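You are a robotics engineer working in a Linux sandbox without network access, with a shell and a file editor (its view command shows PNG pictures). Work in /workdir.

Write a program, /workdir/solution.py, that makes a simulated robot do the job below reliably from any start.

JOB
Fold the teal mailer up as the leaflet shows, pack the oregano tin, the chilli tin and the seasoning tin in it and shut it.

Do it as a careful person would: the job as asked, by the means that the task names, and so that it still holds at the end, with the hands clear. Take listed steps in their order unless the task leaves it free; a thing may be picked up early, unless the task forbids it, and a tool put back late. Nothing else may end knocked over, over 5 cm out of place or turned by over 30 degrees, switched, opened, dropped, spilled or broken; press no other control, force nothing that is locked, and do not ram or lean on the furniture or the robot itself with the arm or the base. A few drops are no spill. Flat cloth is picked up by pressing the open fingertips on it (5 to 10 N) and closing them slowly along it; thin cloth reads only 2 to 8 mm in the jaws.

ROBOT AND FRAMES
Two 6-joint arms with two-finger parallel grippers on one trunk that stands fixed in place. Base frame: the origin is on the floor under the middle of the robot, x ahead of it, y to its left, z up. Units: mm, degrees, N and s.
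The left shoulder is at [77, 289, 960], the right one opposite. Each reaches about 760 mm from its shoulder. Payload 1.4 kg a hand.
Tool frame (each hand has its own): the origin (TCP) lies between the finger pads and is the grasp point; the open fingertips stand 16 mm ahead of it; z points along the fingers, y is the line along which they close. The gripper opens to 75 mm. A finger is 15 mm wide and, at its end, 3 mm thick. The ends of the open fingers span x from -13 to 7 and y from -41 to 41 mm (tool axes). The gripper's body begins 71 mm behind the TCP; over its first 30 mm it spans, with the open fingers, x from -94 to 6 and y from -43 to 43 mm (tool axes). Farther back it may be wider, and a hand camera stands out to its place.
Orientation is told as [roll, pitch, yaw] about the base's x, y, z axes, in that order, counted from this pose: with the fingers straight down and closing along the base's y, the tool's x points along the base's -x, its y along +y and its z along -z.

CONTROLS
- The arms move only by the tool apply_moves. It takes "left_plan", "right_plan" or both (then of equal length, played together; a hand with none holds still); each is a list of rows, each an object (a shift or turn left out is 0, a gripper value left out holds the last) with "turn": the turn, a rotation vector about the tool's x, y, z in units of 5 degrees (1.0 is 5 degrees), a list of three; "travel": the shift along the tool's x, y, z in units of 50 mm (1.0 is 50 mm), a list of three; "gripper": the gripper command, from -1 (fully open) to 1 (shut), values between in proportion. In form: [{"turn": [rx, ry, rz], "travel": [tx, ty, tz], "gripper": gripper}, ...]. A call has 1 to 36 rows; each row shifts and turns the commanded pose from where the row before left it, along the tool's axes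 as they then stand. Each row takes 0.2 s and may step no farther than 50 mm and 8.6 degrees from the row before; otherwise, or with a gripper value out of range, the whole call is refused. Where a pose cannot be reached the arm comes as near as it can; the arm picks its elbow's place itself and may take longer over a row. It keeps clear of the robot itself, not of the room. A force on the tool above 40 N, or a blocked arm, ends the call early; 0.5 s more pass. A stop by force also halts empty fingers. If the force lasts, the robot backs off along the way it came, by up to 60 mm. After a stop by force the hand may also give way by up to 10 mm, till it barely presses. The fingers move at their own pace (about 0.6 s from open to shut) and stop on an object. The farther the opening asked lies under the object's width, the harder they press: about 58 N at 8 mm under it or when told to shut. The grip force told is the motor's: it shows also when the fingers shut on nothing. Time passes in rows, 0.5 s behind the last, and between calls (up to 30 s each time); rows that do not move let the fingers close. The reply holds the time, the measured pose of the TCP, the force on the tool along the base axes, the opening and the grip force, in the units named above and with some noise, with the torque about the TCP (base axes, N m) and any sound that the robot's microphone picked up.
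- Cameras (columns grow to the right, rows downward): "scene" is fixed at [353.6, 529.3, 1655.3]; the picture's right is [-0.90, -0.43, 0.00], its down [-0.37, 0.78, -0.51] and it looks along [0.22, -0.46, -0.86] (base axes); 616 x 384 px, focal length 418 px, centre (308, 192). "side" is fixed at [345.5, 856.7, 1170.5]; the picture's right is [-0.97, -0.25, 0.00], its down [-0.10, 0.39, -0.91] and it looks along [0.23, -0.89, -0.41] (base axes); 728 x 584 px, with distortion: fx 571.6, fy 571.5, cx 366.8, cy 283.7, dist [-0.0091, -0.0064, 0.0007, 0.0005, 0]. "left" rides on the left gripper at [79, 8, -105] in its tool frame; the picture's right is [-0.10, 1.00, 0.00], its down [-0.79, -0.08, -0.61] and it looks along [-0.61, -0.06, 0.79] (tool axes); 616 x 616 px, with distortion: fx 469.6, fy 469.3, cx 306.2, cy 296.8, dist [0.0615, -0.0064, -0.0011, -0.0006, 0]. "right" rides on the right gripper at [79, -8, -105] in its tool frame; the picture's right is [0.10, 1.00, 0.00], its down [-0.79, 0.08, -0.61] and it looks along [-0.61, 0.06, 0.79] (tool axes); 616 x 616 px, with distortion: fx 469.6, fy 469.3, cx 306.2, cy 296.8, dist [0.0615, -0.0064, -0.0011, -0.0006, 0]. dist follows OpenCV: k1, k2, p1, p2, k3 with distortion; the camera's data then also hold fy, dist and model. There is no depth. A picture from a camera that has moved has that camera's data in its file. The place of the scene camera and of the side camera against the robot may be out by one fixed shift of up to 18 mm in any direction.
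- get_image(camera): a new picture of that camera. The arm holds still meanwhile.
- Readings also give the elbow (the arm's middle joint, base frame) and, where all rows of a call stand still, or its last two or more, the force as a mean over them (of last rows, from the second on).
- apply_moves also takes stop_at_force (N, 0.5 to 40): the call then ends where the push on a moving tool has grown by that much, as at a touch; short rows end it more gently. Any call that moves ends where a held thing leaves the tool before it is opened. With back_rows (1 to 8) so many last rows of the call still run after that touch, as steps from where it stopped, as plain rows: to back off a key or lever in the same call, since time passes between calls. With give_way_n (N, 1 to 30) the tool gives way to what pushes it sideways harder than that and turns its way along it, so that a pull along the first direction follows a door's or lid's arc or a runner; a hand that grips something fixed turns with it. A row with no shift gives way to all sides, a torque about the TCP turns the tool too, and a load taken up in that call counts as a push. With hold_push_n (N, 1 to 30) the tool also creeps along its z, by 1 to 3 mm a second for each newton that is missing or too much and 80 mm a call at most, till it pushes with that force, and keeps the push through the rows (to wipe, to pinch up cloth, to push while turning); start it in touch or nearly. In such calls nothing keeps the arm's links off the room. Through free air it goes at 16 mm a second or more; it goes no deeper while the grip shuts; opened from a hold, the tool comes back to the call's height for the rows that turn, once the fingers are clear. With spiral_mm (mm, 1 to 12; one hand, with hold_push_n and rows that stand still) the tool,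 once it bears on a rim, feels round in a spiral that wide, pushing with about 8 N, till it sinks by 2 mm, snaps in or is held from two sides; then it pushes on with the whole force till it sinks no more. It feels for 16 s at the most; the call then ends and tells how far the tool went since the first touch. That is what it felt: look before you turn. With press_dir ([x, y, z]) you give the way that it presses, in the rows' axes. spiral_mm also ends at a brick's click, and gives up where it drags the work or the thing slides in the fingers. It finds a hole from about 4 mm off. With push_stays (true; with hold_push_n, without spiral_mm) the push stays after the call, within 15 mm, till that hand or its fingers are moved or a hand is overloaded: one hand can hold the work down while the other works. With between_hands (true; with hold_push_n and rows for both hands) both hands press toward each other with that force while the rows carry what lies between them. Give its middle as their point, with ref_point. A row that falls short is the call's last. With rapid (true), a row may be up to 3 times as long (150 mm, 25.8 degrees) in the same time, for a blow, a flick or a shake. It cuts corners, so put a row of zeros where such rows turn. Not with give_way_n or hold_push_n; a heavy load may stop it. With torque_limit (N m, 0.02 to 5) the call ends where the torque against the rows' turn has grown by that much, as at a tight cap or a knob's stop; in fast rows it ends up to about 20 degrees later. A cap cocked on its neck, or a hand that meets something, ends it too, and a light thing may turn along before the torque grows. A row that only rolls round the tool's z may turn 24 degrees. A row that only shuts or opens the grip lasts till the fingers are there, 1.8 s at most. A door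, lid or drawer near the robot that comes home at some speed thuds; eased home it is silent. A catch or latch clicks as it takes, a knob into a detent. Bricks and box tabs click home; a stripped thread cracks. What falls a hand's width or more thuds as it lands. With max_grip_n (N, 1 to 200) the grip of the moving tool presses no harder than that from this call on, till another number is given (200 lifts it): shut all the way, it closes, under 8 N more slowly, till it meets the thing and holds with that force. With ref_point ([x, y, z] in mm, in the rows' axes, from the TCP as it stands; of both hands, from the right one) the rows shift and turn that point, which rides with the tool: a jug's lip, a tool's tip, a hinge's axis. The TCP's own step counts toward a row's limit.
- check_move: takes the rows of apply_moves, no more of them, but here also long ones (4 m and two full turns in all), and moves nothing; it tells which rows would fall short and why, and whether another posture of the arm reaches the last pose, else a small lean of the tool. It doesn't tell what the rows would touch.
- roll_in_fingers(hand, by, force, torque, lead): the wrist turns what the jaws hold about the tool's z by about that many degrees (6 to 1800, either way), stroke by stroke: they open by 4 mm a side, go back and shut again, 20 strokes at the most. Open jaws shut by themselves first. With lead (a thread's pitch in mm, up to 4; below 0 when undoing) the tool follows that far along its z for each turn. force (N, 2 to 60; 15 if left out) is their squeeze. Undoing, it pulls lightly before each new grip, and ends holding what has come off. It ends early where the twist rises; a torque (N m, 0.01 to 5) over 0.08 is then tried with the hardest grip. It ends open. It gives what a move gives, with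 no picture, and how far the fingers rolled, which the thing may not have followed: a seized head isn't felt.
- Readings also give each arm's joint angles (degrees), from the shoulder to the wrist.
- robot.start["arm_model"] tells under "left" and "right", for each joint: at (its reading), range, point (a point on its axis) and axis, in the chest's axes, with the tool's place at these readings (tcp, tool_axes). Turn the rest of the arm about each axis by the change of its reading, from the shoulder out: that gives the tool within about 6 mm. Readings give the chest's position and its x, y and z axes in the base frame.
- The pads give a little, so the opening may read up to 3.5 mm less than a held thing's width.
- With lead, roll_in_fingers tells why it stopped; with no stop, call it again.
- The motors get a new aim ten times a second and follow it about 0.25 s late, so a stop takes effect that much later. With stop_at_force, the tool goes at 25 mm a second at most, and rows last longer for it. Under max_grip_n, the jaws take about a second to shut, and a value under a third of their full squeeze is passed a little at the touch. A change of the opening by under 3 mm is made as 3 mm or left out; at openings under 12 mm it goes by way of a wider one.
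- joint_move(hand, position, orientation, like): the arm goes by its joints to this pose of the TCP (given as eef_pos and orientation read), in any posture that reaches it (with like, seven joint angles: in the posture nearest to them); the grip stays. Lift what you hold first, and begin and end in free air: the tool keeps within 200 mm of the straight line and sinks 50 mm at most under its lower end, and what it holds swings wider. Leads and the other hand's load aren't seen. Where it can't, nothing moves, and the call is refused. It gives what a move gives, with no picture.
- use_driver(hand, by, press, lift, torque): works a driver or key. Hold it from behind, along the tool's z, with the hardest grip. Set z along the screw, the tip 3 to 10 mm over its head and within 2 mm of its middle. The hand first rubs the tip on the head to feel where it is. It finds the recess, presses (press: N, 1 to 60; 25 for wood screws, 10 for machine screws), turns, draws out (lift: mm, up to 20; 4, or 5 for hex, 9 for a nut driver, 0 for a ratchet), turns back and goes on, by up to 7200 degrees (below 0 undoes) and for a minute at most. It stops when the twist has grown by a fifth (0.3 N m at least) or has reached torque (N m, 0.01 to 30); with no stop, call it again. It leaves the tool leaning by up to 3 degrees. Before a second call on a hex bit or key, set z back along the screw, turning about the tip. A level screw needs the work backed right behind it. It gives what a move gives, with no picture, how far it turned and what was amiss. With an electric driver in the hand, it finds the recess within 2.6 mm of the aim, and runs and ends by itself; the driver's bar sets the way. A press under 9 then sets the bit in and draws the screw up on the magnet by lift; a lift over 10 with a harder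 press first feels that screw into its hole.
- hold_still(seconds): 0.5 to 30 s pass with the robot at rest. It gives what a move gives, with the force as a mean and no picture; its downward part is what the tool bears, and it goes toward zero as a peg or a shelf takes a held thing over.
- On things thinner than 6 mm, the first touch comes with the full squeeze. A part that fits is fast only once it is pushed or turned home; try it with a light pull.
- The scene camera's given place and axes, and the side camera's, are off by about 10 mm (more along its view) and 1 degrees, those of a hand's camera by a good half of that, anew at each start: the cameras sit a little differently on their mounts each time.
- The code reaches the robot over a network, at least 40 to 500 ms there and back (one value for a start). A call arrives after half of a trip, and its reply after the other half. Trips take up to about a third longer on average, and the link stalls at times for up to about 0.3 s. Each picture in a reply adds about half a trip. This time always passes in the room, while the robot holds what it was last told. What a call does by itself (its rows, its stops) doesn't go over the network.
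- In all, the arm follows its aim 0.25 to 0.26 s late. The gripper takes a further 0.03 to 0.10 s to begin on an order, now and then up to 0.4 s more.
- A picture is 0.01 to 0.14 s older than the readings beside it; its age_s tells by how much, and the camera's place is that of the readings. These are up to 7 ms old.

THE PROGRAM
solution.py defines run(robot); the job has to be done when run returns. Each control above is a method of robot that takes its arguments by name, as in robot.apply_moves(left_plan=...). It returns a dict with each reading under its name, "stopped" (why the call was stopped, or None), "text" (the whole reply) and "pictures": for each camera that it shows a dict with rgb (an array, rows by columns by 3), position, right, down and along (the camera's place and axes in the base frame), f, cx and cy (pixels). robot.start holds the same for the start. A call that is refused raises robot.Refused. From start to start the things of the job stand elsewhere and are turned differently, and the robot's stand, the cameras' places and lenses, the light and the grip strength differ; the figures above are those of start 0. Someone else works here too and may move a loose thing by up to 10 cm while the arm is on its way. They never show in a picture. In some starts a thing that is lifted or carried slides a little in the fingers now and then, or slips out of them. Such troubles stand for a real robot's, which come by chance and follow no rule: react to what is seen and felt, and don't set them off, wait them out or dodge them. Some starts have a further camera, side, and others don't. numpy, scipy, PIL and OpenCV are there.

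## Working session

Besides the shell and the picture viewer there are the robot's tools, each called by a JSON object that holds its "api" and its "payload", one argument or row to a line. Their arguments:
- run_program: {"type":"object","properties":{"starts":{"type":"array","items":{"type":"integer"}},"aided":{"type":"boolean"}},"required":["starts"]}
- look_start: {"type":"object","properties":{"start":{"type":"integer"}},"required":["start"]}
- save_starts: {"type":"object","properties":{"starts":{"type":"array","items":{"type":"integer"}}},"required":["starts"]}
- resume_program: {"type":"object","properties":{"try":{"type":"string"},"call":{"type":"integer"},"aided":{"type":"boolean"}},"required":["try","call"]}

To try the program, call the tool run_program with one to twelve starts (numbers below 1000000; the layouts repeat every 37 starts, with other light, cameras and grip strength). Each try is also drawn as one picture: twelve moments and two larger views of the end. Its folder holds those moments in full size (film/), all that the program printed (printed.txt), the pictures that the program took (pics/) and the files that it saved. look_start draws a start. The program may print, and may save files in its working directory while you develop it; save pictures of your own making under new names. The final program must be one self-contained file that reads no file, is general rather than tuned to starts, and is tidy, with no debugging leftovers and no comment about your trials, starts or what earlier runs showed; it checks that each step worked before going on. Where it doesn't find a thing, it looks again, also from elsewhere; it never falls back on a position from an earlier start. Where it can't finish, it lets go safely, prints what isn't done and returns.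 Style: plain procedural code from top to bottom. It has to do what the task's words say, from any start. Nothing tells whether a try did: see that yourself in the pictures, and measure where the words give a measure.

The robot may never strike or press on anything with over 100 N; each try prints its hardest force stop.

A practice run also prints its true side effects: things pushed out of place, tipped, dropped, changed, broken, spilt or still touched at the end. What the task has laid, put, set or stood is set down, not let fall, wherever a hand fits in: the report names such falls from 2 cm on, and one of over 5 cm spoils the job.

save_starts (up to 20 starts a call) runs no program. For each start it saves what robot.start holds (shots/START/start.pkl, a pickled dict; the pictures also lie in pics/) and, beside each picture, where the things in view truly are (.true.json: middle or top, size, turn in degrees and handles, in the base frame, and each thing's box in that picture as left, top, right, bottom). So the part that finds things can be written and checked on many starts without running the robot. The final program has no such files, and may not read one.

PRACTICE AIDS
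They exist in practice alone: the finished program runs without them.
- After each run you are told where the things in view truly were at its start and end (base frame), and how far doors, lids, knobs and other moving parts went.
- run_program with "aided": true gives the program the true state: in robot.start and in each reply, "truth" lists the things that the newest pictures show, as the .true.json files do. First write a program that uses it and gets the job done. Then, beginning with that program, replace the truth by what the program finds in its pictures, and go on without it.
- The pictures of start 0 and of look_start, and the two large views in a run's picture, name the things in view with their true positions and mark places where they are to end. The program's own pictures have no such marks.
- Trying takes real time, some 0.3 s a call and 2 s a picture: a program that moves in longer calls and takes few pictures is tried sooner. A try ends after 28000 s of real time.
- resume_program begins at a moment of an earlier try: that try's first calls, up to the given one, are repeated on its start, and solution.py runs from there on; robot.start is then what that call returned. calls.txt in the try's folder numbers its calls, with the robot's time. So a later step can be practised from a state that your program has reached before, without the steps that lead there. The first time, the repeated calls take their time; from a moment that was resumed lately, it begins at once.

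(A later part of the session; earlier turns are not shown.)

```bash
cd /workdir && cat src/h_lid.py
```

```text
# ---------------------------------------------------------------- the lid

def wing_step(hand, depth, front, width, force=(0, 0, 0)):
    """Open fingers astride a wing's crease: the front fingertip so far in from the crease and so far in front of the lid."""
    s, tilt = -SIDE[hand], panel_poses(S['angles'])['lid'][0]
    axes = tool_axes(tilt @ A(-s * sin(66), -cos(66), 0), s * X)
    return step_to(on('lid', {}, (87 - depth) * s, 180, CARD / 2 + front), axes, opening(width), 2, tilt @ (A(-s, 0, 1) * force),
                   fingertip(axes, width - 2, tilt[:, 2]) - 5 * X)


def fold_wing(hand, end):
    """Squeezes a bent wing far in and holds it there, so that it springs back to about square."""
    name, rest = 'wing ' + hand[0].upper(), S['angles']['wing ' + hand[0].upper()]

    def plans():
        path = [wing_step(hand, -36 * cos(angle) - 2, 36 * sin(angle), 60, (.5 + (angle - rest) / 22) * A(sin(angle), 0, cos(angle))) for angle in np.linspace(rest, 95, 4)]
        path += [wing_step(hand, depth, 36, width, (force, 0, 0)) for depth, width, force in ((10, 60, 2.7), (19, 58, 3), (27, 54, 3.3), (34, 46, 3.5), (40, 41, 4), (46, 40, 4.5))]
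        way_out = [wing_step(hand, depth, width - 10, width) for depth, width in ((30, 44), (24, 60), (16, 72), (-5, 72), (-60, 72))]
        return [wing_step(hand, -100, 30, 60), wing_step(hand, -36 * cos(rest) - 22, 36 * sin(rest), 60)], path, way_out

    way_in, path, way_out = plans()
    make_way(hand, [way_in + path + way_out])
    press_down(12)
    hover(hand, way_in[0]['point'], way_in[0]['axes'], way_in[0]['grip'], way_in[0]['at'])
    braced(hand, way_in)
    swing(hand, path, 10)
    for angle in (end - 10, end, end):
        tip = tip_now(hand, path[-1]['at'], 4 * SIDE[hand] * X)[0]
        depth = np.clip(87 + SIDE[hand] * (tip - given(tip))[0], 15, 50)
        front = min(depth * sin(angle) / -cos(angle) - 1.45 / cos(angle), 53.5 * sin(angle) + 1.3)
        braced(hand, [{**wing_step(hand, depth, front, front + 1, (4, 0, 0)), 'rows': 3}])
        LOG('   depth %.1f front %.1f' % (depth, front))
    S['reply'] = S['robot'].hold_still(seconds=6)
    show('side')
    braced(hand, way_out)
    S['angles'][name] = 88


def flap_path(hand, name, stages, slant, grip, out=0., load=0.):
    """The way of the fingers that hold a wing or the tuck flap; a stage is the lid's slope and the flap's angle."""
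    s, path = -SIDE[hand], []
    for slope, angle in stages:
        angles = {**lid_at(slope), name: angle}
        axes = panel_poses({**S['angles'], **angles})[name][0] @ tool_axes(A(-s * sin(slant), -cos(slant), 0), s * X)
        point = on(name, angles, *((38 * s, 258) if name == 'tuck' else (108 * s, 184)), CARD / 2) - out * axes[:, 2]
        path.append(step_to(point, axes, grip, 2, -load * min(angle / 30, 1) * inward('lid', angles)))
    return path


def crease_flap(hand, name):
    """Takes a wing or the tuck flap between the fingers and bends it, and leaves the lid about upright."""
    start = S['angles']['back'] + S['angles']['lid'] - 90, S['angles'].get(name, 0)
    bent, drawn, rest = ((-36, 100), (9, 54), (-3, 52)) if name == 'tuck' else ((min(start[0], -12), 100), (-10, 54), (-10, 54))

    def plans(slant):
        way = lambda stages, grip, **more: flap_path(hand, name, stages, slant, grip, **more)
        return (way([start], opening(50), out=55) + way([start], opening(50)),
                way([start, start, *np.linspace(start, bent, 10)], SHUT, load=2 * (name == 'tuck')),
                way([*np.linspace(bent, drawn, 5), drawn, rest], SHUT) + way([rest, rest], opening(40)) + way([rest], None, out=55))

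    slants = (28, 44) if name == 'tuck' else (45, 60)
    way_in, path, way_out = plans(slants[make_way(hand, [sum(plans(slant), []) for slant in slants])])
    press_down(12)
    hover(hand, way_in[0]['point'], way_in[0]['axes'], way_in[0]['grip'])
    braced(hand, way_in + path)
    S['reply'] = S['robot'].hold_still(seconds=3)
    show('side')
    braced(hand, way_out)
    S['angles'].update({**lid_at(rest[0]), name: rest[1]})


def lid_at(slope):
    """The lid's crease when the lid is so far forward of upright."""
    return {'lid': slope + 90 - S['angles']['back']}


def look_lid(hand, free, guesses=({},)):
    """Looks at the box and its lid from above and the hand's own side."""
    guesses = [{**guess, 'lid': S['angles']['lid'] + more} for guess in guesses for more in (-10, 10, 0)]
    inspect(hand, A(0, 30, 90), A(.5 * SIDE[hand], .45, -.75), {'back': 2., 'lid': 8., **free}, guesses)


def square_wing(hand):
    """Bends the wing at the hand's own end until it stands square to the lid."""
    name, end = 'wing ' + hand[0].upper(), 150
    look_lid(hand, {name: 4.})
    for _ in range(6):
        if S['angles'][name] < 35:
            crease_flap(hand, name)
        else:
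            fold_wing(hand, end)
            end += 3
        look_lid(hand, {name: 8.}, [{name: angle} for angle in (0, 50, 70, 90)])
        if S['angles'][name] > 84:
            return
    raise GiveUp('the %s wing does not stay in' % hand)


def bend_tuck():
    for _ in range(3):
        crease_flap('left', 'tuck')
        look_lid('left', {'tuck': 8., 'wing L': 3.}, [{'tuck': angle} for angle in (0, 30, 55)])
        if S['angles']['tuck'] > 42:
            return
    raise GiveUp('the tuck flap does not bend')


def astride(rake):
    """The left hand's axes with its fingers astride the lid's front edge."""
    return Rx(rake) @ tool_axes(lean(X, 20), -X)


def closing_path(stages):
    """The way of the open fingers that bring the lid down, one on the tuck flap and, from 36 degrees on, one on the lid."""
    path = []
    for slope, tuck in stages:
        axes = astride(max(slope + tuck / 2 - 90, -slope / 2))
        width = 72 * cos(tuck / 2) + 4 * sin(tuck / 2) + np.interp(slope, (25, 42), (7, 0))
        force = A(0, np.interp(tuck, (70, 95, 110), (0, 2, 1.5)), -np.interp(slope, (0, 20, 45), (.5, 2, 2.5)))
        path.append(step_to(on('tuck', {**lid_at(slope), 'tuck': tuck}, 15, 272, -.5), axes, opening(width), 3, force, fingertip(axes, width - 2, -Y) + 5 * X))
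    return path


def pressing_path(slope, rake, width, spot):
    """The way of the rear finger, at a spot of the lid, while the front finger swings clear and the lid is pressed home."""
    stages = [(slope, angle, width, 3) for angle in np.linspace(rake, 8, 5)[1:]] + [(slope, 8, wide, 3) for wide in np.linspace(width, 68, 4)[1:]]
    stages += [(angle, 8, 68, force) for angle, force in zip(np.linspace(slope, 92, 6)[1:], (4, 6, 8, 10, 13))]
    return [step_to(on('lid', lid_at(angle), *spot), astride(rake), opening(width), 2, -force * Z, fingertip(astride(rake), width - 2, Y) + 5 * X)
            for angle, rake, width, force in stages]


def lid_slope():
    return S['angles']['back'] + S['angles']['lid'] - 90


def watch_lid(slope, tuck):
    """Reads the lid's slope and the tuck flap's angle, which are expected near these, with the right hand's camera."""
    free = {'lid': 5., 'tuck': 6.}
    guesses = [{}] + [{**lid_at(slope + more), 'tuck': tuck + bent} for more in (-6, 6, 0) for bent in (-10, 0)]
    if not look('right', free, guesses, (6., 2.)):
        inspect('right', A(0, -10, 80), A(-.6, .45, -.65), free, guesses, (6., 2.))
    return lid_slope(), S['angles']['tuck']


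def tuck_in():
    """Brings the lid down between open fingers until the tuck flap has entered the box; gives the last waypoint, or None."""
    slope, tuck = lid_slope(), S['angles']['tuck']
    stages = [(angle, tuck + np.interp(angle - slope, (5, 15, 25, 36), (1, 4, 8, 15))) for angle in np.linspace(slope, max(slope, 36), 6)]
    path = closing_path(stages)
    hover('left', path[0]['point'] + 25 * Z, path[0]['axes'], path[0]['grip'], path[0]['at'])
    swing('left', path, 6)
    S['angles'].update(**lid_at(stages[-1][0]), tuck=stages[-1][1])
    inspect('right', A(0, -10, 80), A(-.6, .45, -.65), {'lid': 8., 'tuck': 8.}, [lid_at(angle) for angle in (20, 28, stages[-1][0])], (8., 3.))
    save_state('m')
    aim = A(lid_slope(), S['angles']['tuck'])
    for goal in [A(50, 115)] * 3 + [A(67, 115)] * 2:
        lack = goal - (lid_slope(), S['angles']['tuck'])
        if lid_slope() < 25 or goal[0] > 60 and lack[1] > 9:
            break
        if lack[0] > 2.5 or lack[1] > 3:
            path = closing_path(np.linspace(aim, aim + lack.clip(0), int(lack.max() / 8) + 2)[1:])
            aim = aim + lack.clip(0)
            sweep({'left': path})
            watch_lid(*np.maximum(goal, goal - lack)); show('side')
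    _, y, z = on('tuck', {}, 0, 292)
    LOG('tuck tip %.1f %.1f' % (y, z))
    return path[-1], y > -58 and z < 60


def shut_lid():
    """Brings the lid down with its wings and tuck flap inside the walls, and presses it home."""
    start = closing_path([(lid_slope(), S['angles']['tuck'])])[0]
    make_way('left', [[{**start, 'point': start['point'] + 25 * Z}] + closing_path([(20, 65), (36, 75), (50, 115), (67, 115)]) + pressing_path(67, 35, 40, (15, 200))])
    drop_wall()
    park('right')
    look_lid('left', {'tuck': 5., 'wing L': 3., 'wing R': 3.})
    for attempt in range(5):
        if lid_slope() < 66:
            w, entered = tuck_in()
            width = 37.5 * (1 - w['grip'])
            turned, shift = panel_poses(S['angles'])['lid']
            spot = (tip_now('left', fingertip(w['axes'], width - 2, Y) + 5 * X, w['force'])[0] - shift) @ turned
            path = pressing_path(lid_slope(), turn_of(w['axes'] @ astride(0).T)[0], width, (*spot[:2], -.5)) if entered else [{**w, 'grip': OPEN}]
            save_state('n')
        else:
            path = pressing_path(lid_slope(), 8, 68, (15, 200, -.5))[6:]
            hover('left', path[0]['point'] + 25 * Z, path[0]['axes'], path[0]['grip'], path[0]['at'])
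        sweep({'left': path[:7]}); show('side')
        if len(path) > 7:
            sweep({'left': path[7:]})
        S['reply'] = S['robot'].hold_still(seconds=12); show('side')
        sweep({'left': [{**path[-1], 'force': np.zeros(3), 'point': path[-1]['point'] + height * Z, 'rows': 5} for height in (6, 80)]})
        park('left')
        inspect('right', A(0, -10, 70), A(-.6, .45, -.65), {'lid': 8., 'tuck': 8.},
                [{**lid_at(slope), 'tuck': tuck} for slope, tuck in ((15, 60), (30, 62), (45, 65), (72, 100), (82, 94), (90, 90))], (8., 3.))
        park('right')
        if lid_slope() > 87:
            return
    raise GiveUp('the lid does not shut')
```

```bash
cd /workdir && cat src/e_fold.py src/f_sides.py
```

```text
# ---------------------------------------------------------------- folding

def on(name, angles, x, y, off=0.):
    """Where a point of a panel is, 'off' above its outer face, when the creases have these angles."""
    R, t = panel_poses({**S['angles'], **angles})[name]
    return R @ A(x, y, off - CARD / 2) + t


def inward(name, angles):
    """The direction in which a panel's inner face looks."""
    return panel_poses({**S['angles'], **angles})[name][0][:, 2]


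def bending(goal, count):
    """Even steps from the creases' present angles to those of a goal."""
    return [{crease: S['angles'].get(crease, 0.) * (1 - share) + angle * share for crease, angle in goal.items()}
            for share in np.linspace(0, 1, count + 1)]


def sprung(goal):
    """Guesses of where creases have come to rest that were to be bent to a goal."""
    return [{}] + [{crease: keep * (angle - 12 * np.sign(angle)) for crease, angle in goal.items()} for keep in (.2, .4, .55, .7)]


def chain(back, lid, tuck):
    return {'back': back, 'lid': lid, 'tuck': tuck}


def prising_path(goal, force):
    """The way of an open finger that lifts the tuck flap by its edge: from under it or, where it lies flat, by friction."""
    edge = on('tuck', {}, -35, 292)
    depth = 0 if edge[2] < 4 else min(edge[2] - 1, 16)
    start, down, force = (edge, -1.5 * Z * (edge[2] < 12), 2.5) if depth else (edge * (1, 1, 0), -5 * Z, force)

    def step(point, rows, push=(0, 0, 0), tilt=0.):
        axes = Rx(-45 if depth else -min(10 + tilt, 50)) @ tool_axes(lean(X, 28), -X)
        return step_to(point - depth * (Y + Z), axes, opening(32), rows, push, fingertip(axes, 32, Y) + 5 * X)

    path = [step(start + (0, depth + 11, z), rows, push) for z, rows, push in ((45, 1, 0 * Z), (8, 1, 0 * Z), (0, 4, down))] + [step(start, 8, down - force * Y)]
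    stages = bending(goal, 8)
    for angles in stages + ([sprung(goal)[3]] if depth else stages[6:1:-2]):
        point, tilt = on('tuck', angles, -35, 292) + start - edge, sum(angles.values())
        path.append(step(point, 2, Rx(tilt) @ (0, -force, tilt / 30), tilt))
    return path + [step(point, 4, tilt=tilt), step(point + (2 * depth + 25) * Y, 3, tilt=tilt)]


def prise():
    """Lifts the lid with its tuck flap off the table, until it stays so high that a hand can go under it."""
    goal = chain(19, 18, 5)
    for attempt in range(8):
        w = prising_path(goal, 0)[0]
        hover('left', w['point'], w['axes'], w['grip'], w['at'])
        look('left', chain(6., 6., 4.), sprung(goal) + [chain(0, 0, 0)], (6., 2.))
        gap = on('tuck', {}, -35, 292)[2]
        LOG('prise', attempt, 'gap %.1f' % gap, truth_line())
        if gap > 30:
            return
        goal = chain(19, 18, 5) if gap < 4 else chain(30 + attempt, 27 + attempt, 4)
        braced('left', prising_path(goal, 8 + attempt % 3))
    raise GiveUp('the lid does not lift off the table')


def lever_lid(x=-40, slew=35):
    """Goes under the raised tuck flap and swings the lid up on a taut path, which bends the back wall more than the lid."""
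    axes = lambda angle: Rz(slew) @ tool_axes(lean(-Y, angle), -X)
    edge, goal = on('tuck', {}, x, 292), chain(80, 36, 3)
    ahead = Rz(slew) @ -Y
    depth = min(edge[2] - 9, 42)
    tip = edge + depth * (ahead - Z) - 3 * Z
    behind = tip - (depth + 25) * ahead
    hover('left', behind + 50 * Z, axes(42))
    plan = [step_to(behind, axes(50)), step_to(tip, axes(50), rows=3)]
    for share, angles in zip(np.linspace(0, 1, 8), bending(goal, 7)):
        normal, along = inward('tuck', angles), unit(on('tuck', angles, x, 292) - on('tuck', angles, x, 240))
        slope = atan(along[2], along[1])
        point = on('tuck', angles, tip[0], 292 - 1.3 * depth, -3) if slope > 50 else on('tuck', angles, x, 292) + tip - edge
        plan.append(step_to(point, axes(np.interp(slope, (30, 80), (50, 35))), rows=3, force=(1 + share) * (normal + .6 * along)))
    back = [step_to(w['point'] - 8 * unit(w['force']), w['axes'], rows=2) for w in plan[:3:-1]]
    return plan + back, goal


def swing(hand, path, most):
    """Pushes a flap through waypoints, correcting force and aim by how the fingertip keeps up."""
    extra, shift = 0., np.zeros(3)
    for w in path:
        expected, normal = np.linalg.norm(w['force']), unit(w['force'])
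        force = np.clip(expected + extra, 0, most)
        braced(hand, [{**w, 'point': w['point'] + shift, 'force': force * normal}])
        miss = w['point'] + given(w['point']) - tip_now(hand, w['at'], force * normal)[0]
        extra = force - expected + np.clip(.18 * miss @ normal, -.9, .9)
        shift = np.clip(shift + np.clip(.5 * (miss - miss @ normal * normal), -2.5, 2.5), -9, 9)
        LOG('   aim', w['point'], 'f %.1f lag %.1f' % (force, miss @ normal), miss)


def wall_path(name, x, angles, load=1.):
    """The way of a fingertip on the outer face of the front or back wall."""
    sign, reach = (1, 110) if name == 'back' else (-1, 106)
    return [step_to(np.maximum(on(name, {name: angle}, x, sign * reach, -2), (-999, -999, 4)),
                    tool_axes(lean(-sign * Y, np.interp(angle, (50, 80, 110, 135, 155), (52, 42, 50, 50, 33))), -X), rows=2,
                    force=load * (2.3 + angle / 21 + .4 * max(angle - 132, 0)) * inward(name, {name: angle})) for angle in angles]


def overfold(hand, name, x, start, end=155, most=24):
    """Folds the front or back wall far over and holds it there, so that it springs back to upright."""
    if name == 'back' or start > 25:
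        braced(hand, wall_path(name, x, [start - 20], 0))
    swing(hand, wall_path(name, x, np.r_[np.arange(start, 128, 11), np.linspace(133, end, 6)]), most)
    S['reply'] = S['robot'].hold_still(seconds=12)
    show('side')
    way = wall_path(name, x, np.linspace(end, 70, 6), 0)
    braced(hand, way + [step_to(way[-1]['point'] * (1, 2.1, .8), way[-1]['axes'])])


def tip_back(hand):
    """Tips the mailer onto its back edge by pressing on the standing lid, until the other hand sees its front in the air."""
    axes, start = TIPPING, dict(S['angles'])
    point = lambda swung: on('tuck', {**start, 'floor': swung}, -35, 268, 5)
    hover(hand, point(-10) + 50 * Z, axes)
    sweep({hand: [step_to(point(-10), axes)]})
    swung = 0
    for more in (21, 6, 6, 6):
        sweep({hand: [step_to(point(angle), axes, rows=2) for angle in np.arange(swung, swung + more + 1, 3)]})
        swung += more
        guesses = [{'floor': tilt, 'back': start['back'] - swung + tilt} for tilt in np.arange(0, swung, 4.)]
        look(OTHER[hand], {'floor': 3., 'back': 5., 'lid': 3.}, guesses)
        if S['angles'].get('floor', 0) > 7:
            return [step_to(point(angle), axes, rows=2) for angle in np.arange(swung, -11, -5)] + [step_to(point(-10) + 50 * Z, axes)]
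    raise GiveUp('the front wall does not come off the table')


TIPPING = tool_axes(lean(A(1, .2, 0), 25), -X)
HOLD_RIGHT, HOLD_LEFT = step_to((-30, -22, 2), tool_axes(lean(A(.45, .9, 0), 37), -X)), step_to((-35, 10, 2), tool_axes(lean(-Y, 8), -X))
BEHIND = step_to((-70, 205, 16), Rz(25) @ tool_axes(lean(-Y, 55), -X))
BEFORE = [step_to((-30, y, z), tool_axes(lean(Y, 50), -X), rows=rows) for y, z, rows in ((-165, 30, 1), (-150, 5, 1), (-108, 5, 3))]


def wall_plans():
    """The farthest waypoints of both hands in raising the back and the front wall."""
    left = prising_path(chain(30, 27, 4), 0)[::4]
    left += [step_to(point, Rz(35) @ tool_axes(lean(-Y, rake), -X)) for point, rake in (((-52, 325, 3), 50), ((-25, 230, 110), 45), ((-25, 10, 190), 35))]
    left += [step_to((-35, y, z), TIPPING) for y, z in ((100, 250), (205, 150))]
    return {'left': left + [HOLD_LEFT, BEHIND] + wall_path('back', -45, (35, 90, 150)),
            'right': [HOLD_RIGHT] + BEFORE + wall_path('front', -30, (20, 90, 150))}


def raise_back_wall():
    """Lifts the lid off the table, then goes behind the back wall and folds it up."""
    free = chain(6., 8., 4.)
    hold('right', HOLD_RIGHT)
    for attempt in range(5):
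        if S['angles'].get('back', 0) < 24:
            prise()
            plan, goal = lever_lid()
            braced('left', plan)
            S['angles'].update(sprung(goal)[3])
            inspect('left', A(0, 130, 60), A(.6, -.1, -.8), free, sprung(goal) + [dict.fromkeys(goal, 3)])
            continue
        hover('left', BEHIND['point'], BEHIND['axes'])
        start = dict(S['angles'])
        overfold('left', 'back', -45, start['back'], 155 + attempt)
        S['angles'].update({'back': 82, 'lid': -10, 'back ear L': -10, 'back ear R': -10})
        inspect('left', A(0, 70, 80), A(.6, .25, -.75), {**free, 'back ear L': 5., 'back ear R': 5.},
                [{'back': back, 'lid': lid} for back in (65, 82) for lid in (-25, -5, 15)] + [start])
        if S['angles']['back'] > 74:
            return let_go(30)
    raise GiveUp('the back wall does not stand')


def raise_front_wall():
    """Tips the mailer back, puts a finger under the front wall and folds it up."""
    for attempt in range(4):
        start = S['angles'].get('front', 0)
        hover('right', BEFORE[0]['point'], BEFORE[0]['axes'])
        if start < 25:
            way_back = tip_back('left')
            sweep({'right': BEFORE[1:]})
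            sweep({'left': way_back})
            S['angles']['floor'] = 0
        hold('left', HOLD_LEFT)
        overfold('right', 'front', -30, max(start, 20), 155 + attempt)
        let_go()
        park('right')
        S['angles'].update({'front': 82, 'front ear L': -6, 'front ear R': -6})
        inspect('left', A(0, 0, 40), A(.35, .1, -.9), {'front': 6., 'back': 4., 'lid': 4., 'front ear L': 5., 'front ear R': 5.},
                [{'front': angle} for angle in (0, 25, 50, 70, 85)], (8., 3.))
        if S['angles']['front'] > 70:
            return
    raise GiveUp('the front wall does not stand')


# ---------------------------------------------------------------- the ears and the side walls

def holding_path(point, axes):
    """Where a hand that grips a wall at a point comes from, where it is, and where it aims when it presses down."""
    return [step_to(point + 60 * Z, axes), step_to(point, axes), step_to(point - 50 * axes[:, 2] * (1, 1, 0), axes)]


def gripping_path(hand, wall):
    """How a hand takes the front wall, there also upright, or the side wall at its own end."""
    s = -SIDE[hand]
    if wall == 'side':
        return holding_path(A(95 * s, -18, 40), tool_axes(lean(Y, 36), -Y))
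    x, slant = (62, 32) if wall == 'front' else (30, 5)
    return holding_path(A(x * s, -59, 38), tool_axes(lean(-s * X, slant), s * X))


def follow_holder():
    """Takes the mailer's place from where the hand that holds it has got to."""
    hand, point, axes, force = S['holder']
    tip, now = tip_now(hand, force=-force * Z)
    spin, (origin, F) = turn_of(now @ axes.T)[2], mailer_frame()
    S['place'] = np.r_[(origin + F @ (tip - Rz(spin) @ point))[:2], S['place'][2] + spin]
    S['rest'] = reading(hand)


def grip_wall(hand, wall):
    """Takes a standing wall between the fingers; the other hand then lets go of the mailer."""
    path = gripping_path(hand, wall)
    point, axes = path[1]['point'], path[1]['axes']
    if 'holder' in S:
        make_way(hand, [path])
    for _ in range(4):
        top = point if wall == 'side' else on('front', {}, point[0], -112, CARD / 2) * (1, 1, 0) + point[2] * Z
        place = S['place']
        hover(hand, top + 60 * Z, axes, opening(40))
        if 'holder' not in S and look(hand, slack=(2., .7)) and apart(S['place'], place) > 14:
            continue
        sweep({hand: [step_to(top, axes, rows=5), step_to(point, axes, opening(16), rows=4), step_to(point, axes, SHUT, rows=4)]})
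        if 6 < S['reply'][hand + '_width'] < 13 if wall == 'side' else S['reply'][hand + '_width'] < 6:
            break
        sweep({hand: [step_to(point, axes, opening(40), rows=4), step_to(point + 60 * Z, axes)]})
        look_side(hand, {'front': 3.})
    else:
        raise GiveUp('the %s wall cannot be gripped' % wall)
    miss = (tip_now(hand)[0] - point) * (1, 1, 0)
    if 'holder' in S:
        drop_wall()
    S['holder'] = hand, point + miss - miss @ axes[:, 1] * axes[:, 1], axes, 0
    S['angles']['front'] = 90
    follow_holder()


def press_down(force, lift=0.):
    """Presses the held mailer on the table, or lifts it."""
    hand, point, axes, before = S['holder']
    sweep({hand: [step_to(point + lift * Z, axes, rows=4, force=-press * Z) for press in (min(force, before), force)]})
    S['holder'] = hand, point, axes, force
    if not lift:
        follow_holder()


def carry(place):
    """Slides the held mailer to a new place."""
    hand, point, axes, _ = S['holder']
    press_down(0, 5)
    count = int(apart(S['place'], place) / 25) + 1
    move({hand: [(*in_room(point + 5 * Z, axes, place=way), None, 2) for way in np.linspace(S['place'], place, count + 1)[1:]]})
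    S['place'] = np.array(place, float)
    press_down(3)


def drop_wall():
    """Lets go of the wall that is held."""
    press_down(0)
    hand, point, axes, _ = S.pop('holder')
    del S['rest']
    sweep({hand: [step_to(point, axes, opening(34), rows=3), step_to(point + 45 * Z - 10 * axes[:, 2], axes)]})


def make_way(hand, plans, then=()):
    """Slides the held mailer to where a hand can best follow one of these plans and, if it can be, the next; tells which."""
    holder, point, axes, _ = S['holder']
    places = np.r_[S['place'][None], PLACES]
    held = {holder: holding_path(point, axes)}
    base = fitness(places, held)
    here = base[0]
    for share in (.2, .4, .6, .8):
        base = np.minimum(base, fitness(S['place'] + share * (places - S['place']), held) + 12 - min(here, 0))
    liking = 7 * (np.arange(len(places)) == 0) - .012 * apart(places, S['place']) + .6 * np.clip(reach(hand, places, then), 0, 12)
    scores = [np.minimum(np.minimum(base, reach(hand, places, plan)), 14) + liking for plan in plans]
    which, where = np.unravel_index(np.argmax(scores), (len(plans), len(places)))
    LOG('make_way', hand, which, places[where], '%.1f' % (scores[which][where] - liking[where]), __import__('inspect').stack()[1].function)
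    if where:
        park(OTHER[holder])
        carry(places[where])
        look_side(OTHER[holder], {})
    return which


def take_hold(wall, stopgap):
    """Takes a wall in the left hand; where there is no room for that, another grip moves the mailer first."""
    path = gripping_path('left', wall)
    if reach('left', S['place'][None], path)[0] < 0:
        grip_wall(*stopgap)
        make_way('left', [path])
        if stopgap[0] == 'left':
            drop_wall()
    grip_wall('left', wall)


def look_side(hand, free, guesses=({},)):
    """Looks down on the hand's own end of the mailer."""
    inspect(hand, A(-70 * SIDE[hand], 10, 40), A(.3 * SIDE[hand], .25, -.9), {'back': 3., 'lid': 4., **free}, guesses, (3., 1.2))


def ear_path(hand, wall, angles, low, load=1.):
    """The way of a fingertip on the outer face of an ear, for a hand that is upright or lies low."""
    s, name = -SIDE[hand], wall + ' ear ' + hand[0].upper()
    slews, y = ((5, 0, -28, -40), 82) if wall == 'back' else ((-38, -35, -15, 3), -82)
    path = []
    for angle in angles:
        axes = Rz(18 * s) @ tool_axes(lean(-s * X, 20), -s * X)
        if low:
            axes = Rz(s * np.interp(angle, (-10, 40, 90, 150), slews)) @ tool_axes(lean(-s * X, 46), -Y)
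        normal = inward(name, {wall: 88, name: angle})
        at = TIP + A(5 * np.clip(3 * axes[:, 0] @ normal, -1, 1), 0, 0)
        path.append(step_to(on(name, {wall: 88, name: angle}, 135 * s, y, -1.5), axes, SHUT, 2, load * (.8 + abs(angle) / 60) * normal, at))
    return path


def beside(hand, w, height=0.):
    """A waypoint moved out to the hand's own side, clear of the ears and wings."""
    return {**w, 'point': A(-190 * SIDE[hand], w['point'][1], w['point'][2] + height), 'force': np.zeros(3), 'rows': 1}


def fold_ear(hand, wall, end):
    """Folds an ear far in and holds it there, so that it springs back to about square."""
    def plans(low):
        way_in = ear_path(hand, wall, (-38,), low, 0)
        way_out = ear_path(hand, wall, np.linspace(end, 55, 5), low, 0)
        return ([beside(hand, way_in[0], 70), beside(hand, way_in[0])] + way_in, ear_path(hand, wall, np.linspace(-5, end, 10), low),
                way_out + [beside(hand, way_out[-1]), beside(hand, way_out[-1], 70)])

    way_in, path, way_out = plans(make_way(hand, [sum(plans(low), []) for low in (False, True)]))
    press_down(14)
    hover(hand, way_in[0]['point'], way_in[0]['axes'], SHUT, way_in[0]['at'])
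    braced(hand, way_in)
    swing(hand, path, 6)
    S['reply'] = S['robot'].hold_still(seconds=5)
    show('side')
    braced(hand, way_out)
    S['angles'][wall + ' ear ' + hand[0].upper()] = 86


def roll_path(hand, y=-22, shut=False):
    """The way of the fingers that raise a side wall and roll it over: one follows the inner wall, one backs the outer."""
    s, side = -SIDE[hand], hand[0].upper()
    stages = np.array([(10, 4, 52), (25, 12, 52), (38, 20, 50), (51, 27, 48), (64, 34, 46), (77, 42, 44), (88, 52, 40), (90, 70, 32),
                       (90, 88, 23), (90, 105, 15), (90, 122, 9), (90, 138, 4), (90, 153, 1), (90, 167, 0)], float)
    path = []
    for outer, roll, slope in stages:
        angles = {'outer ' + side: outer, 'top ' + side: roll / 2, 'inner ' + side: roll / 2}
        point, normal = on('inner ' + side, angles, 211 * s, y, -1), inward('inner ' + side, angles)
        width = np.interp(outer, (38, 64), (0, 0 if shut else 60)) if outer < 80 else (103 - s * point[0]) / cos(slope)
        axes = tool_axes(lean(-s * X, slope), -Y)
        force = (1.2 + roll / 45) * normal
        force -= s * X * max(0, 220 + s * np.cross(point - 98 * s * X, force)[1]) / 60 * (roll > 80)
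        path.append(step_to(point, axes, opening(width), 2, force, fingertip(axes, width, -s * X)))
    return path


def lift_side(hand):
    """Goes under the side wall while the other hand lifts the mailer, and bends it up far enough to stay off the table."""
    s, path = -SIDE[hand], roll_path(hand, shut=True)[:5]
    under = [step_to((x * s, -26, z), path[0]['axes'], SHUT, rows) for x, z, rows in ((262, 70, 1), (258, 8, 1), (216, 6, 4))]
    make_way(hand, [under + path])
    hover(hand, under[0]['point'], under[0]['axes'])
    press_down(0, 34)
    sweep({hand: under})
    press_down(12)
    swing(hand, path, 6)
    braced(hand, [step_to(w['point'], w['axes'], rows=2) for w in path[:0:-1]] + [step_to((255 * s, -22, 60), path[0]['axes'])])


def nudging_path(hand, angles, x=124):
    """The way of a fingertip behind a wing of the lid, while the back wall has these angles."""
    s = -SIDE[hand]
    return [step_to(on('wing ' + hand[0].upper(), {'back': back}, x * s, 195, -2), tool_axes(lean(-s * X, 50), -Y), SHUT, 2, at=TIP + 5 * X) for back in angles]


def right_back_wall(hand, end):
    """Swings the back wall upright by pushing on a wing of the lid from behind."""
    start = S['angles']['back']
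    make_way(hand, [nudging_path(hand, (70, end)) + nudging_path(hand, [start - 14], 175)], sum(rolling_plans(hand), []))
    press_down(12)
    w = nudging_path(hand, [start - 14], 175)[0]
    hover(hand, w['point'], w['axes'])
    braced(hand, nudging_path(hand, (start - 14, start, 90, (90 + end) / 2, end, end, (90 + end) / 2, 90, 80, 70)) + nudging_path(hand, [70], 180))


def rolling_plans(hand):
    """The way to a side wall, the way that rolls it over, and its end.  A wall that has curled is raised from behind."""
    s, side, path = -SIDE[hand], hand[0].upper(), roll_path(hand)[1:]
    way_in = [step_to((x * s, -22, z), path[0]['axes'], SHUT, rows) for x, z, rows in ((255, 70, 1), (245, 40, 1), (200, 40, 3))]
    if S['angles'].get('top ' + side, 0) + S['angles'].get('inner ' + side, 0) > 70:
        name, axes = 'outer ' + side, tool_axes(lean(-s * X, 40), -Y)
        path = [step_to(on(name, {name: angle}, 146 * s, -22, -1), axes, opening(70), 2, angle / 22 * inward(name, {name: angle}), fingertip(axes, 68, s * X))
                for angle in np.linspace(S['angles'][name], 90, 5)] + path[-6:]
        way_in = [beside(hand, path[0], 40), beside(hand, path[0])]
    return way_in, path, [step_to((85 * s, -22, z), path[-1]['axes']) for z in (5, 85)]


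def roll_side(hand):
    """Rolls the raised side wall over the ears, squeezes its tabs over their slots and strokes them in."""
    s, (way_in, path, end) = -SIDE[hand], rolling_plans(hand)
    at = lambda x, z, width, rows, down=0: step_to((x * s, -22, z), path[-1]['axes'], opening(width), rows, -down * Z)
    make_way(hand, [way_in + path + end])
    press_down(12)
    hover(hand, way_in[0]['point'], way_in[0]['axes'], way_in[0]['grip'], way_in[0]['at'])
    braced(hand, way_in[1:])
    swing(hand, path, 7)
    for attempt in range(3):
        braced(hand, [at(85, 20, 38, 3), at(85, 7, 38, 5, 3 + 3 * attempt)])
        if tip_now(hand)[0][2] > 35:
            break
        for width in (22, 12, 0):
            braced(hand, [at(101 - max(width, 12) / 2, 8, width, 4)])
        if S['reply'][hand + '_width'] < 12:
            x = s * tip_now(hand)[0][0]
            for _ in range(2):
                braced(hand, [at(x, 8, 18, 2), at(x, 28, 18, 4), at(x, 28, 10, 4)])
                braced(hand, [at(x, 8, 10, 8, 4)])
            break
    braced(hand, [at(95, max(tip_now(hand)[0][2], 8), 34, 3), at(96, 85, 34, 1)])


def seat_tabs(hand):
    """Presses on the top of a rolled side wall till its tabs are home."""
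    axes, point = roll_path(hand)[-1]['axes'], A(-93.5 * SIDE[hand], -10, 66)
    hover(hand, point + 25 * Z, axes)
    braced(hand, [step_to(point + height * Z, axes, rows=4, force=-force * Z) for height, force in ((0, 0), (0, 16), (0, 16), (0, 0), (25, 0))])


def fold_ears(hand):
    """Folds in both ears at the hand's own end of the mailer."""
    for wall in ('front', 'back'):
        ear = wall + ' ear ' + hand[0].upper()
        for attempt in range(3):
            fold_ear(hand, wall, 150 + 4 * attempt)
            look_side(hand, {ear: 8.}, [{ear: angle} for angle in (0, 45, 70, 88)])
            if S['angles'][ear] > 72:
                break
        else:
            raise GiveUp('the %s %s ear does not stay in' % (hand, wall))


def build_side(hand):
    """Rolls the side wall at the hand's own end over the ears, with the back wall upright so that its ear stays under it."""
    side = hand[0].upper()
    outer, top, inner = (name + side for name in ('outer ', 'top ', 'inner '))
    free, rolled = dict.fromkeys((outer, top, inner), 6.), lambda *angles: dict(zip((outer, top, inner), angles))
    nudges = 0
    for _ in range(10):
        if S['angles'].get(outer, 0) < 14:
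            lift_side(hand)
            look_side(hand, free, [rolled(0, 0, 0), rolled(20, 4, 4), rolled(35, 8, 8)])
        elif S['angles']['back'] < 84 and nudges < 2:
            nudges += 1
            right_back_wall(hand, 100 + 5 * nudges)
            look_side(hand, {}, [{'back': angle} for angle in (75, 85, 92)])
        else:
            nudges = 0
            roll_side(hand)
            look_side(hand, free, [rolled(90, 80, 100), rolled(55, 25, 25), rolled(55, 45, 50), rolled(75, 60, 70), rolled(30, 8, 8)])
            if S['angles'][outer] > 84 and S['angles'][top] + S['angles'][inner] > 165:
                S['angles'].update({**rolled(90, 80, 100), 'front ear ' + side: 90, 'back ear ' + side: 90})
                return seat_tabs(hand)
    raise GiveUp('the %s side wall does not lock' % hand)
```

```bash
cd /workdir && cat src/x_debug.py && cat tools/l.sh tools/m.sh tools/mk.sh && cat src/g_tins.py
```

```text
import pickle, os, json
np.set_printoptions(precision=1, suppress=True, linewidth=220)
_LOG = open('log.txt', 'w')
DBG = {'n': 0, 'T': {}, 'pic': 0}
def LOG(*a): print(*a, file=_LOG, flush=True)
SHORT = {'front wall': 'front', 'back wall': 'back', 'lid': 'lid', 'tuck flap': 'tuck'}
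for _w, _c in (('right', 'R'), ('left', 'L')):
    SHORT.update({_w + ' front ear': 'fe' + _c, _w + ' back ear': 'be' + _c, _w + ' outer wall': 'out' + _c, _w + ' wall top': 'top' + _c,
                  _w + ' inner wall': 'in' + _c, _w + ' lid wing': 'w' + _c, _w + ' wing': 'w' + _c})
def truth_line():
    T = DBG['T']; m = T.get('')
    if m is None: return ''
    return 'M%s y%.0f t%.0f ' % (np.int32(m['centre']), m['yaw'], m['tilt']) + ' '.join('%s%s%.0f' % (n, '=' if t['n'] == DBG['n'] else '~', t['now']) for n, t in sorted(T.items()) if 'now' in t and abs(t['now']) > 1.5)
class Spy:
    def __init__(self, robot):
        self.r = robot; self.start = robot.start; self.Refused = robot.Refused; self.note(robot.start)
    def note(self, r):
        for t in r.get('truth', []):
            n = t['name'].replace('teal mailer', '').strip(); DBG['T'][SHORT.get(n, n)] = dict(t, n=DBG['n'])
    def __getattr__(self, name):
        def call(**k):
            with open('trace.pkl', 'ab') as f: pickle.dump((DBG['n'], {a: b for a, b in S.items() if a in ('aim', 'place', 'angles', 'holder', 'rest', 'tins')}), f)
            r = getattr(self.r, name)(**k)
            DBG['n'] += 1; self.note(r)
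            if name == 'apply_moves' and 'place' in S and not DBG.get('quiet'):
                F = mailer_frame()[1]; out = []; old = S['reply']; S['reply'] = r
                for h in HANDS:
                    if h + '_plan' in k: out.append('%s%s F%s w%.1f' % (h[0].upper(), tip_now(h, DBG.get('at', TIP))[0], (F.T @ A(*r[h + '_force'])).round(0), r[h + '_width']))
                S['reply'] = old
                bad = ' '.join(l for l in r['text'].split('\n') if 'reach' in l or 'stopped' in l or 'sound' in l or 'heard' in l or 'click' in l)
                LOG('#%d t%.0f' % (DBG['n'], r['time']), *out, '|', truth_line(), bad[:200])
            return r
        return call
def overlay(view, fit=None, k=0, text=''):
    pic, eye, axes, _ = view
    im = np.ascontiguousarray(pic['rgb'][:, :, ::-1]).copy()
    place, angles = (fit['place'], fit['angles']) if fit else (S['place'], S['angles'])
    if fit: eye, axes = fit['cameras'][k]
    o, F = mailer_frame(place)
    e = visible_edges(pic, F.T @ (eye - o), F.T @ axes, angles); off, found, hidden = find_edges(pic, e, 3)
    for uv, of, f, hd in zip(e['uv'], off, found, hidden):
        cv2.circle(im, tuple(np.int32(uv * 16)), 22, (0, 255, 0) if f and abs(of) < 1.5 else (255, 128, 0) if hd else (0, 0, 255), -1, cv2.LINE_AA, 4)
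    cv2.putText(im, text, (4, im.shape[0] - 8), 0, .55, (0, 0, 0), 3); cv2.putText(im, text, (4, im.shape[0] - 8), 0, .55, (255, 255, 255), 1)
    return im
def save_state(tag):
    pickle.dump({k: v for k, v in S.items() if k not in ('robot', 'reply')}, open('state_%s.pkl' % tag, 'wb')); LOG('STATE', tag, 'call', DBG['n'])
def load_state(robot, path, n=0):
    DBG['n'] = n; begin(Spy(robot)); S.update(pickle.load(open(path, 'rb')))
    if 'pose' in vars(robot): robot.pose = dict(S['aim']); DBG['follow'] = 1
def load_at(robot, run, n):
    import glob
    folder = glob.glob('/workdir/runs/%s*' % run)[0]
    load_state(robot, max(glob.glob(folder + '/state_*.pkl'), key=os.path.getmtime), n)
    f = open(folder + '/trace.pkl', 'rb')
    while True:
        k, small = pickle.load(f)
        if k == n: break
    S.pop('holder', 0), S.pop('rest', 0), S.update(small); save_state('loaded')
def show(*cams):
    if not DBG.get('show'): return
    for c in cams: S['robot'].get_image(camera=c)
    LOG('#%d pic' % DBG['n'], cams, truth_line())
def SEEN(views, fit, *more):
    pickle.dump({'views': [({k: a for k, a in v[0].items() if k not in ('teal', 'light', 'card', 'robot', 'rgb')}, *v[1:]) for v in views], 'jpgs': [cv2.imencode('.jpg', v[0]['rgb'][..., ::-1], [1, 97, cv2.IMWRITE_JPEG_SAMPLING_FACTOR, cv2.IMWRITE_JPEG_SAMPLING_FACTOR_444])[1] for v in views], 'place': S['place'], 'more': more,
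                 'truth': {n: t['now'] for n, t in DBG['T'].items() if 'now' in t}, 'by': [f.function for f in __import__('inspect').stack()[2:6]], 'fit': fit}, open('look_%03d.pkl' % DBG['n'], 'wb'))
    for k, v in enumerate(views):
        cv2.imwrite('fit_%03d_%d.jpg' % (DBG['n'], k), overlay(v, fit, k, '#%d %d/%d' % (DBG['n'], fit['good'], fit['seen'])))
    o, F = mailer_frame()
    LOG('#%d look %d/%d m%d' % (DBG['n'], fit['good'], fit['seen'], fit.get('mismatch', 0)), np.r_[(F.T @ A(*(fit['place'] - S['place'])[:2], 0))[:2], fit['place'][2] - S['place'][2]], 'sd', fit['place doubt'],
        ' '.join('%s=%.0f(%.1f)' % (n, fit['angles'][n], d) for n, d in fit['doubt'].items()), '|', truth_line())
def regauge():
    shift = np.mean([S['error'][h][18:20] for h in HANDS], 0)
    for h in HANDS: S['error'][h][18:20] -= shift
    S['place'][:2] -= shift
def refind(cams):
    views = [snap(c) for c in cams]
    _, x, y, yaw = match_blank(views, S['place'][:2], 60, S['place'][2] + np.arange(-30, 31, 2), 4.)
    fit = fit_mailer(views, A(x, y, yaw), S['angles']); SEEN(views, fit); S['place'] = fit['place']
def truth_room(tray, leaflet, edge):
    n = int(2 * GRID[1] / CELL) + 1; free = np.ones((n, n), np.uint8)
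    P = lambda xy: np.int32((xy - GRID[0] + GRID[1]) / CELL)
    cv2.fillPoly(free, [P(placed(A(*tray), np.array([[60, 125], [60, -125], [-60, -125], [-60, 125.]])))], 0)
    free[:, P(A(leaflet, 0))[0]:] = 0; free[P(A(0, 560))[1]:] = 0
    set_room(free == 0, CELLS[..., 0] > leaflet); S['edge'] = edge
def overview(hand='left'):
    c = placed(S['place'], A(0, 50)[None])[0]
    out = unit(np.r_[c - shoulder(hand)[:2], 0]); R = tool_axes(lean(out, 25), -out)
    fly(hand, np.r_[c, TABLE + 190], R, SHUT); refind([hand])
def truth_angles():
    names = {'fe': 'front ear ', 'be': 'back ear ', 'out': 'outer ', 'top': 'top ', 'in': 'inner ', 'w': 'wing '}
    for n, t in DBG['T'].items():
        if 'now' in t: S['angles'][n if n in PANELS else names[n[:-1]] + n[-1]] = t['now']
def DRAW(views):
    layers = []
    for own in views.values():
        for pic, eye, axes, _ in own:
            im = top_view(pic, eye, axes, pic['rgb'][..., ::-1], *GRID, CELL, TABLE); ok = top_view(pic, eye, axes, 1 - pic['robot'], *GRID, CELL, TABLE) > .99
            im[~ok] = np.nan; layers.append(im)
    import warnings; warnings.simplefilter('ignore')
    im = np.nan_to_num(np.nanmedian(layers, 0)); im[S['room'][0] == 0] = im[S['room'][0] == 0] * .6 + A(0, 0, 100); im[S['room'][1] == 0] = im[S['room'][1] == 0] * .6 + A(100, 0, 0)
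    im[:, abs(CELLS[0, :, 0] - S['edge']) < 2] = (0, 255, 0); cv2.imwrite('map.png', np.uint8(im[::-1]))
def stages(robot, todo):
    import time, traceback
    for name, step in todo:
        LOG('=====', name); t = time.time()
        try: step()
        except Exception as e:
            LOG('FAILED', name, repr(e)); print('FAILED', name, repr(e), '|', truth_line())
            if not isinstance(e, GiveUp): traceback.print_exc(file=_LOG); _LOG.flush()
            S['robot'].get_image(camera='scene'); return
        print('%s ok #%d %.0fs' % (name, DBG['n'], time.time() - t)); save_state(name)
#!/bin/bash
# usage: l.sh RUN [from-stage] [to-stage] -- log without moves ; L=1 keeps the moves
d=$(ls -d /workdir/runs/$1* | head -1); a=${2:+/===== $2\$/}; b=${3:+/===== $3\$/}
sed -n "${a:-1},${b:-\$}p" $d/log.txt | if [ -n "$L" ]; then grep -v 'STATE'; else grep -v '^#[0-9]* t[0-9]\|   aim\| pic \|STATE\|   fly.* lack [0-2] '; fi | sed 's/ sd \[[^]]*\]//; s/  */ /g' | cut -c1-${W:-200}
#!/bin/bash
# usage: m.sh RUN from to [regex of truth names to keep] -- moves between two call numbers
d=$(ls -d /workdir/runs/$1* | head -1)
python3 - "$d" "$2" "$3" "${4:-.}" <<'P'
import sys,re
d,a,b,keep=sys.argv[1:]; n=0
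for l in open(d+'/log.txt'):
    m=re.match(r'#(\d+)',l); n=int(m[1]) if m else n
    if int(a)<=n<=int(b):
        l=re.sub(r' sd \[[^]]*\]','',l.rstrip()); head,_,tail=l.partition('|')
        tail=re.sub(r'\w+[=~]-?\d+ ?',lambda m:m[0] if re.search(keep,m[0]) else '',tail); tail=re.sub(r'the commanded pose.*|\(the readings.*','',tail)
        if not re.search(keep,'M['): tail=re.sub(r'M\[.*?\] y-?\d+ t\d+ ','',tail)
        print(re.sub(r'\[ ','[',re.sub(r' +',' ',re.sub(r' t\d+ (?=[LR]\[)',' ',head)+tail)).replace('. ',' ').replace('.]',']')[:220])
P
#!/bin/bash
cd /workdir; cat src/[a-w]_*.py src/x_debug.py exp/all.py $1 > solution.py; python3 -m py_compile solution.py


# ---------------------------------------------------------------- the tins

BERTHS = dict(zip(TINS, (A(-45, 13), A(0, -15), A(45, 13))))
PAD = A(-2, 0, 7)
SLANT = 17


def spot_tin(view, name, near, reach):
    """Notes where a view shows a tin; tells whether it does."""
    spot, score = match_tin(view, name, A(*near), reach)
    LOG('#%d tin' % DBG['n'], name, spot, '%.2f' % score, 'true', DBG['T'].get(name, {}).get('centre'))
    if score > .24:
        S['tins'][name] = spot
    return score > .24


def search_tin(name):
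    """Looks for a tin where it was last seen, in the box and then all over the right half of the table."""
    for sight in (A(.1, 0, -1), A(.6, .2, -1)):
        for spot in [S['tins'].get(name, A(430, -220)), A(600, -180), A(450, -40), S['place'][:2], A(360, -280), A(560, -330)]:
            survey('right', A(*spot, TABLE), sight, 380., None)
            if spot_tin(snap('right'), name, spot, 240):
                return
    raise GiveUp('the %s is not to be found' % name)


def tin_grasp(name):
    """The best way to take a tin by its sides: the point for the pads, the tool's axes and its slant."""
    spot = S['tins'][name]
    point = A(*spot, TABLE + 13 + 4 * (room_at(spot) < 5))
    around, slant = (a.reshape(-1, 1) for a in np.meshgrid(np.arange(0, 360, 6), (-5, 5, SLANT, 24, 30, 35, 39, 42)))
    camera = X * cos(around) + Y * sin(around)
    R = tool_axes(-Z * cos(slant) - camera * sin(slant), camera)
    p = point - R @ PAD
    score = np.minimum(np.minimum(inverse('right', p, R)[1], margin('right', p + 45 * (Z - R[..., 2]), R)), 12)
    score = np.minimum(score, clearance('right', p + 30 * Z, R, 62) + 5)
    for other in set(S['tins']) - {name}:
        for side in (-33, 33):
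            score = np.minimum(score, np.linalg.norm(spot + side * R[:, :2, 1] - S['tins'][other], axis=1) - 20)
    best = np.argmax(score - .12 * abs(slant[:, 0] - SLANT) + .5 * camera @ unit(shoulder('right') - point))
    LOG('grasp', name, point, around[best], slant[best], '%.1f' % score[best])
    return point, R[best], slant[best, 0]


def settle(hand, p, R):
    """Goes to a pose, and makes up for what the joints' friction leaves over; gives the pose that was aimed at."""
    aim = p
    for _ in range(3):
        move({hand: [(aim, R, None, 2)]}, step=15.)
        miss = p - true_pose(hand, *reading(hand))[0]
        if np.linalg.norm(miss) < 2:
            break
        aim = aim + np.clip(.8 * miss, -6, 6)
    return aim


def take_tin(name):
    """Takes a tin once two looks on the way agree on its place; gives the hand's slant, or None if it holds nothing."""
    point, R, slant = tin_grasp(name)
    for back in (45, 20):
        (fly if back > 20 else lambda hand, *pose: move({hand: [pose]}))('right', point - R @ PAD + back * (Z - R[:, 2]), R, opening(64))
        if not spot_tin(snap('right'), name, point[:2], 150):
            search_tin(name)
            return None
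        if np.linalg.norm(S['tins'][name] - point[:2]) > 12:
            return None
        point[:2] = S['tins'][name]
    aim = settle('right', point - R @ PAD + 20 * Z, R)
    move({'right': [(aim - 20 * Z, R, None, 3)]})
    move({'right': [(aim - 20 * Z, R, SHUT, 7)]}, max_grip_n=30)
    show('side')
    move({'right': [(aim + 25 * Z, R, None if holds_tin() else opening(64), 4)]})
    return slant if holds_tin() else None


def holds_tin():
    return 38 < S['reply']['right_width'] < 51


def packing_step(name, height):
    return step_to((*BERTHS[name], height), tool_axes(lean(-X, SLANT), X), at=PAD)


def put_tin(name, slant):
    """Sets the held tin down on the floor of the box."""
    tilt, w = abs(slant - SLANT), packing_step(name, 105)
    hover('right', w['point'], w['axes'], None, PAD)
    if holds_tin():
        p, R = in_room((*BERTHS[name], 7 + 23.5 * sin(tilt) + 9 * cos(tilt)), w['axes'], PAD)
        aim = settle('right', p + 24 * Z, R) - 24 * Z
        move({'right': [(*bearing('right', aim, R, -2 * Z), None, 5)]})
        show('side')
        move({'right': [(aim, R, opening(57), 5)]})
        sweep({'right': [w]})
    S['tins'][name] = placed(S['place'], BERTHS[name][None])[0]
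    if not spot_tin(snap('right'), name, S['tins'][name], 150):
        search_tin(name)


def packed(name, slack):
    """Whether a tin lies near enough to its berth."""
    return np.linalg.norm(S['tins'][name] - placed(S['place'], BERTHS[name][None])[0]) < slack


def pack():
    """Packs the three tins, one after the other."""
    park('left')
    make_way('right', [[packing_step(name, height) for name in TINS for height in (16, 105)]])
    drop_wall()
    look_lid('right', {})
    for name in TINS:
        if name not in S['tins']:
            search_tin(name)
        for attempt in range(8):
            slant = take_tin(name)
            if slant is not None:
                put_tin(name, slant)
                if packed(name, 9 + attempt):
                    break
        else:
            raise GiveUp('the %s cannot be packed' % name)
    move({'right': [(*true_pose('right', *S['aim']['right']), None)]}, max_grip_n=200)
```

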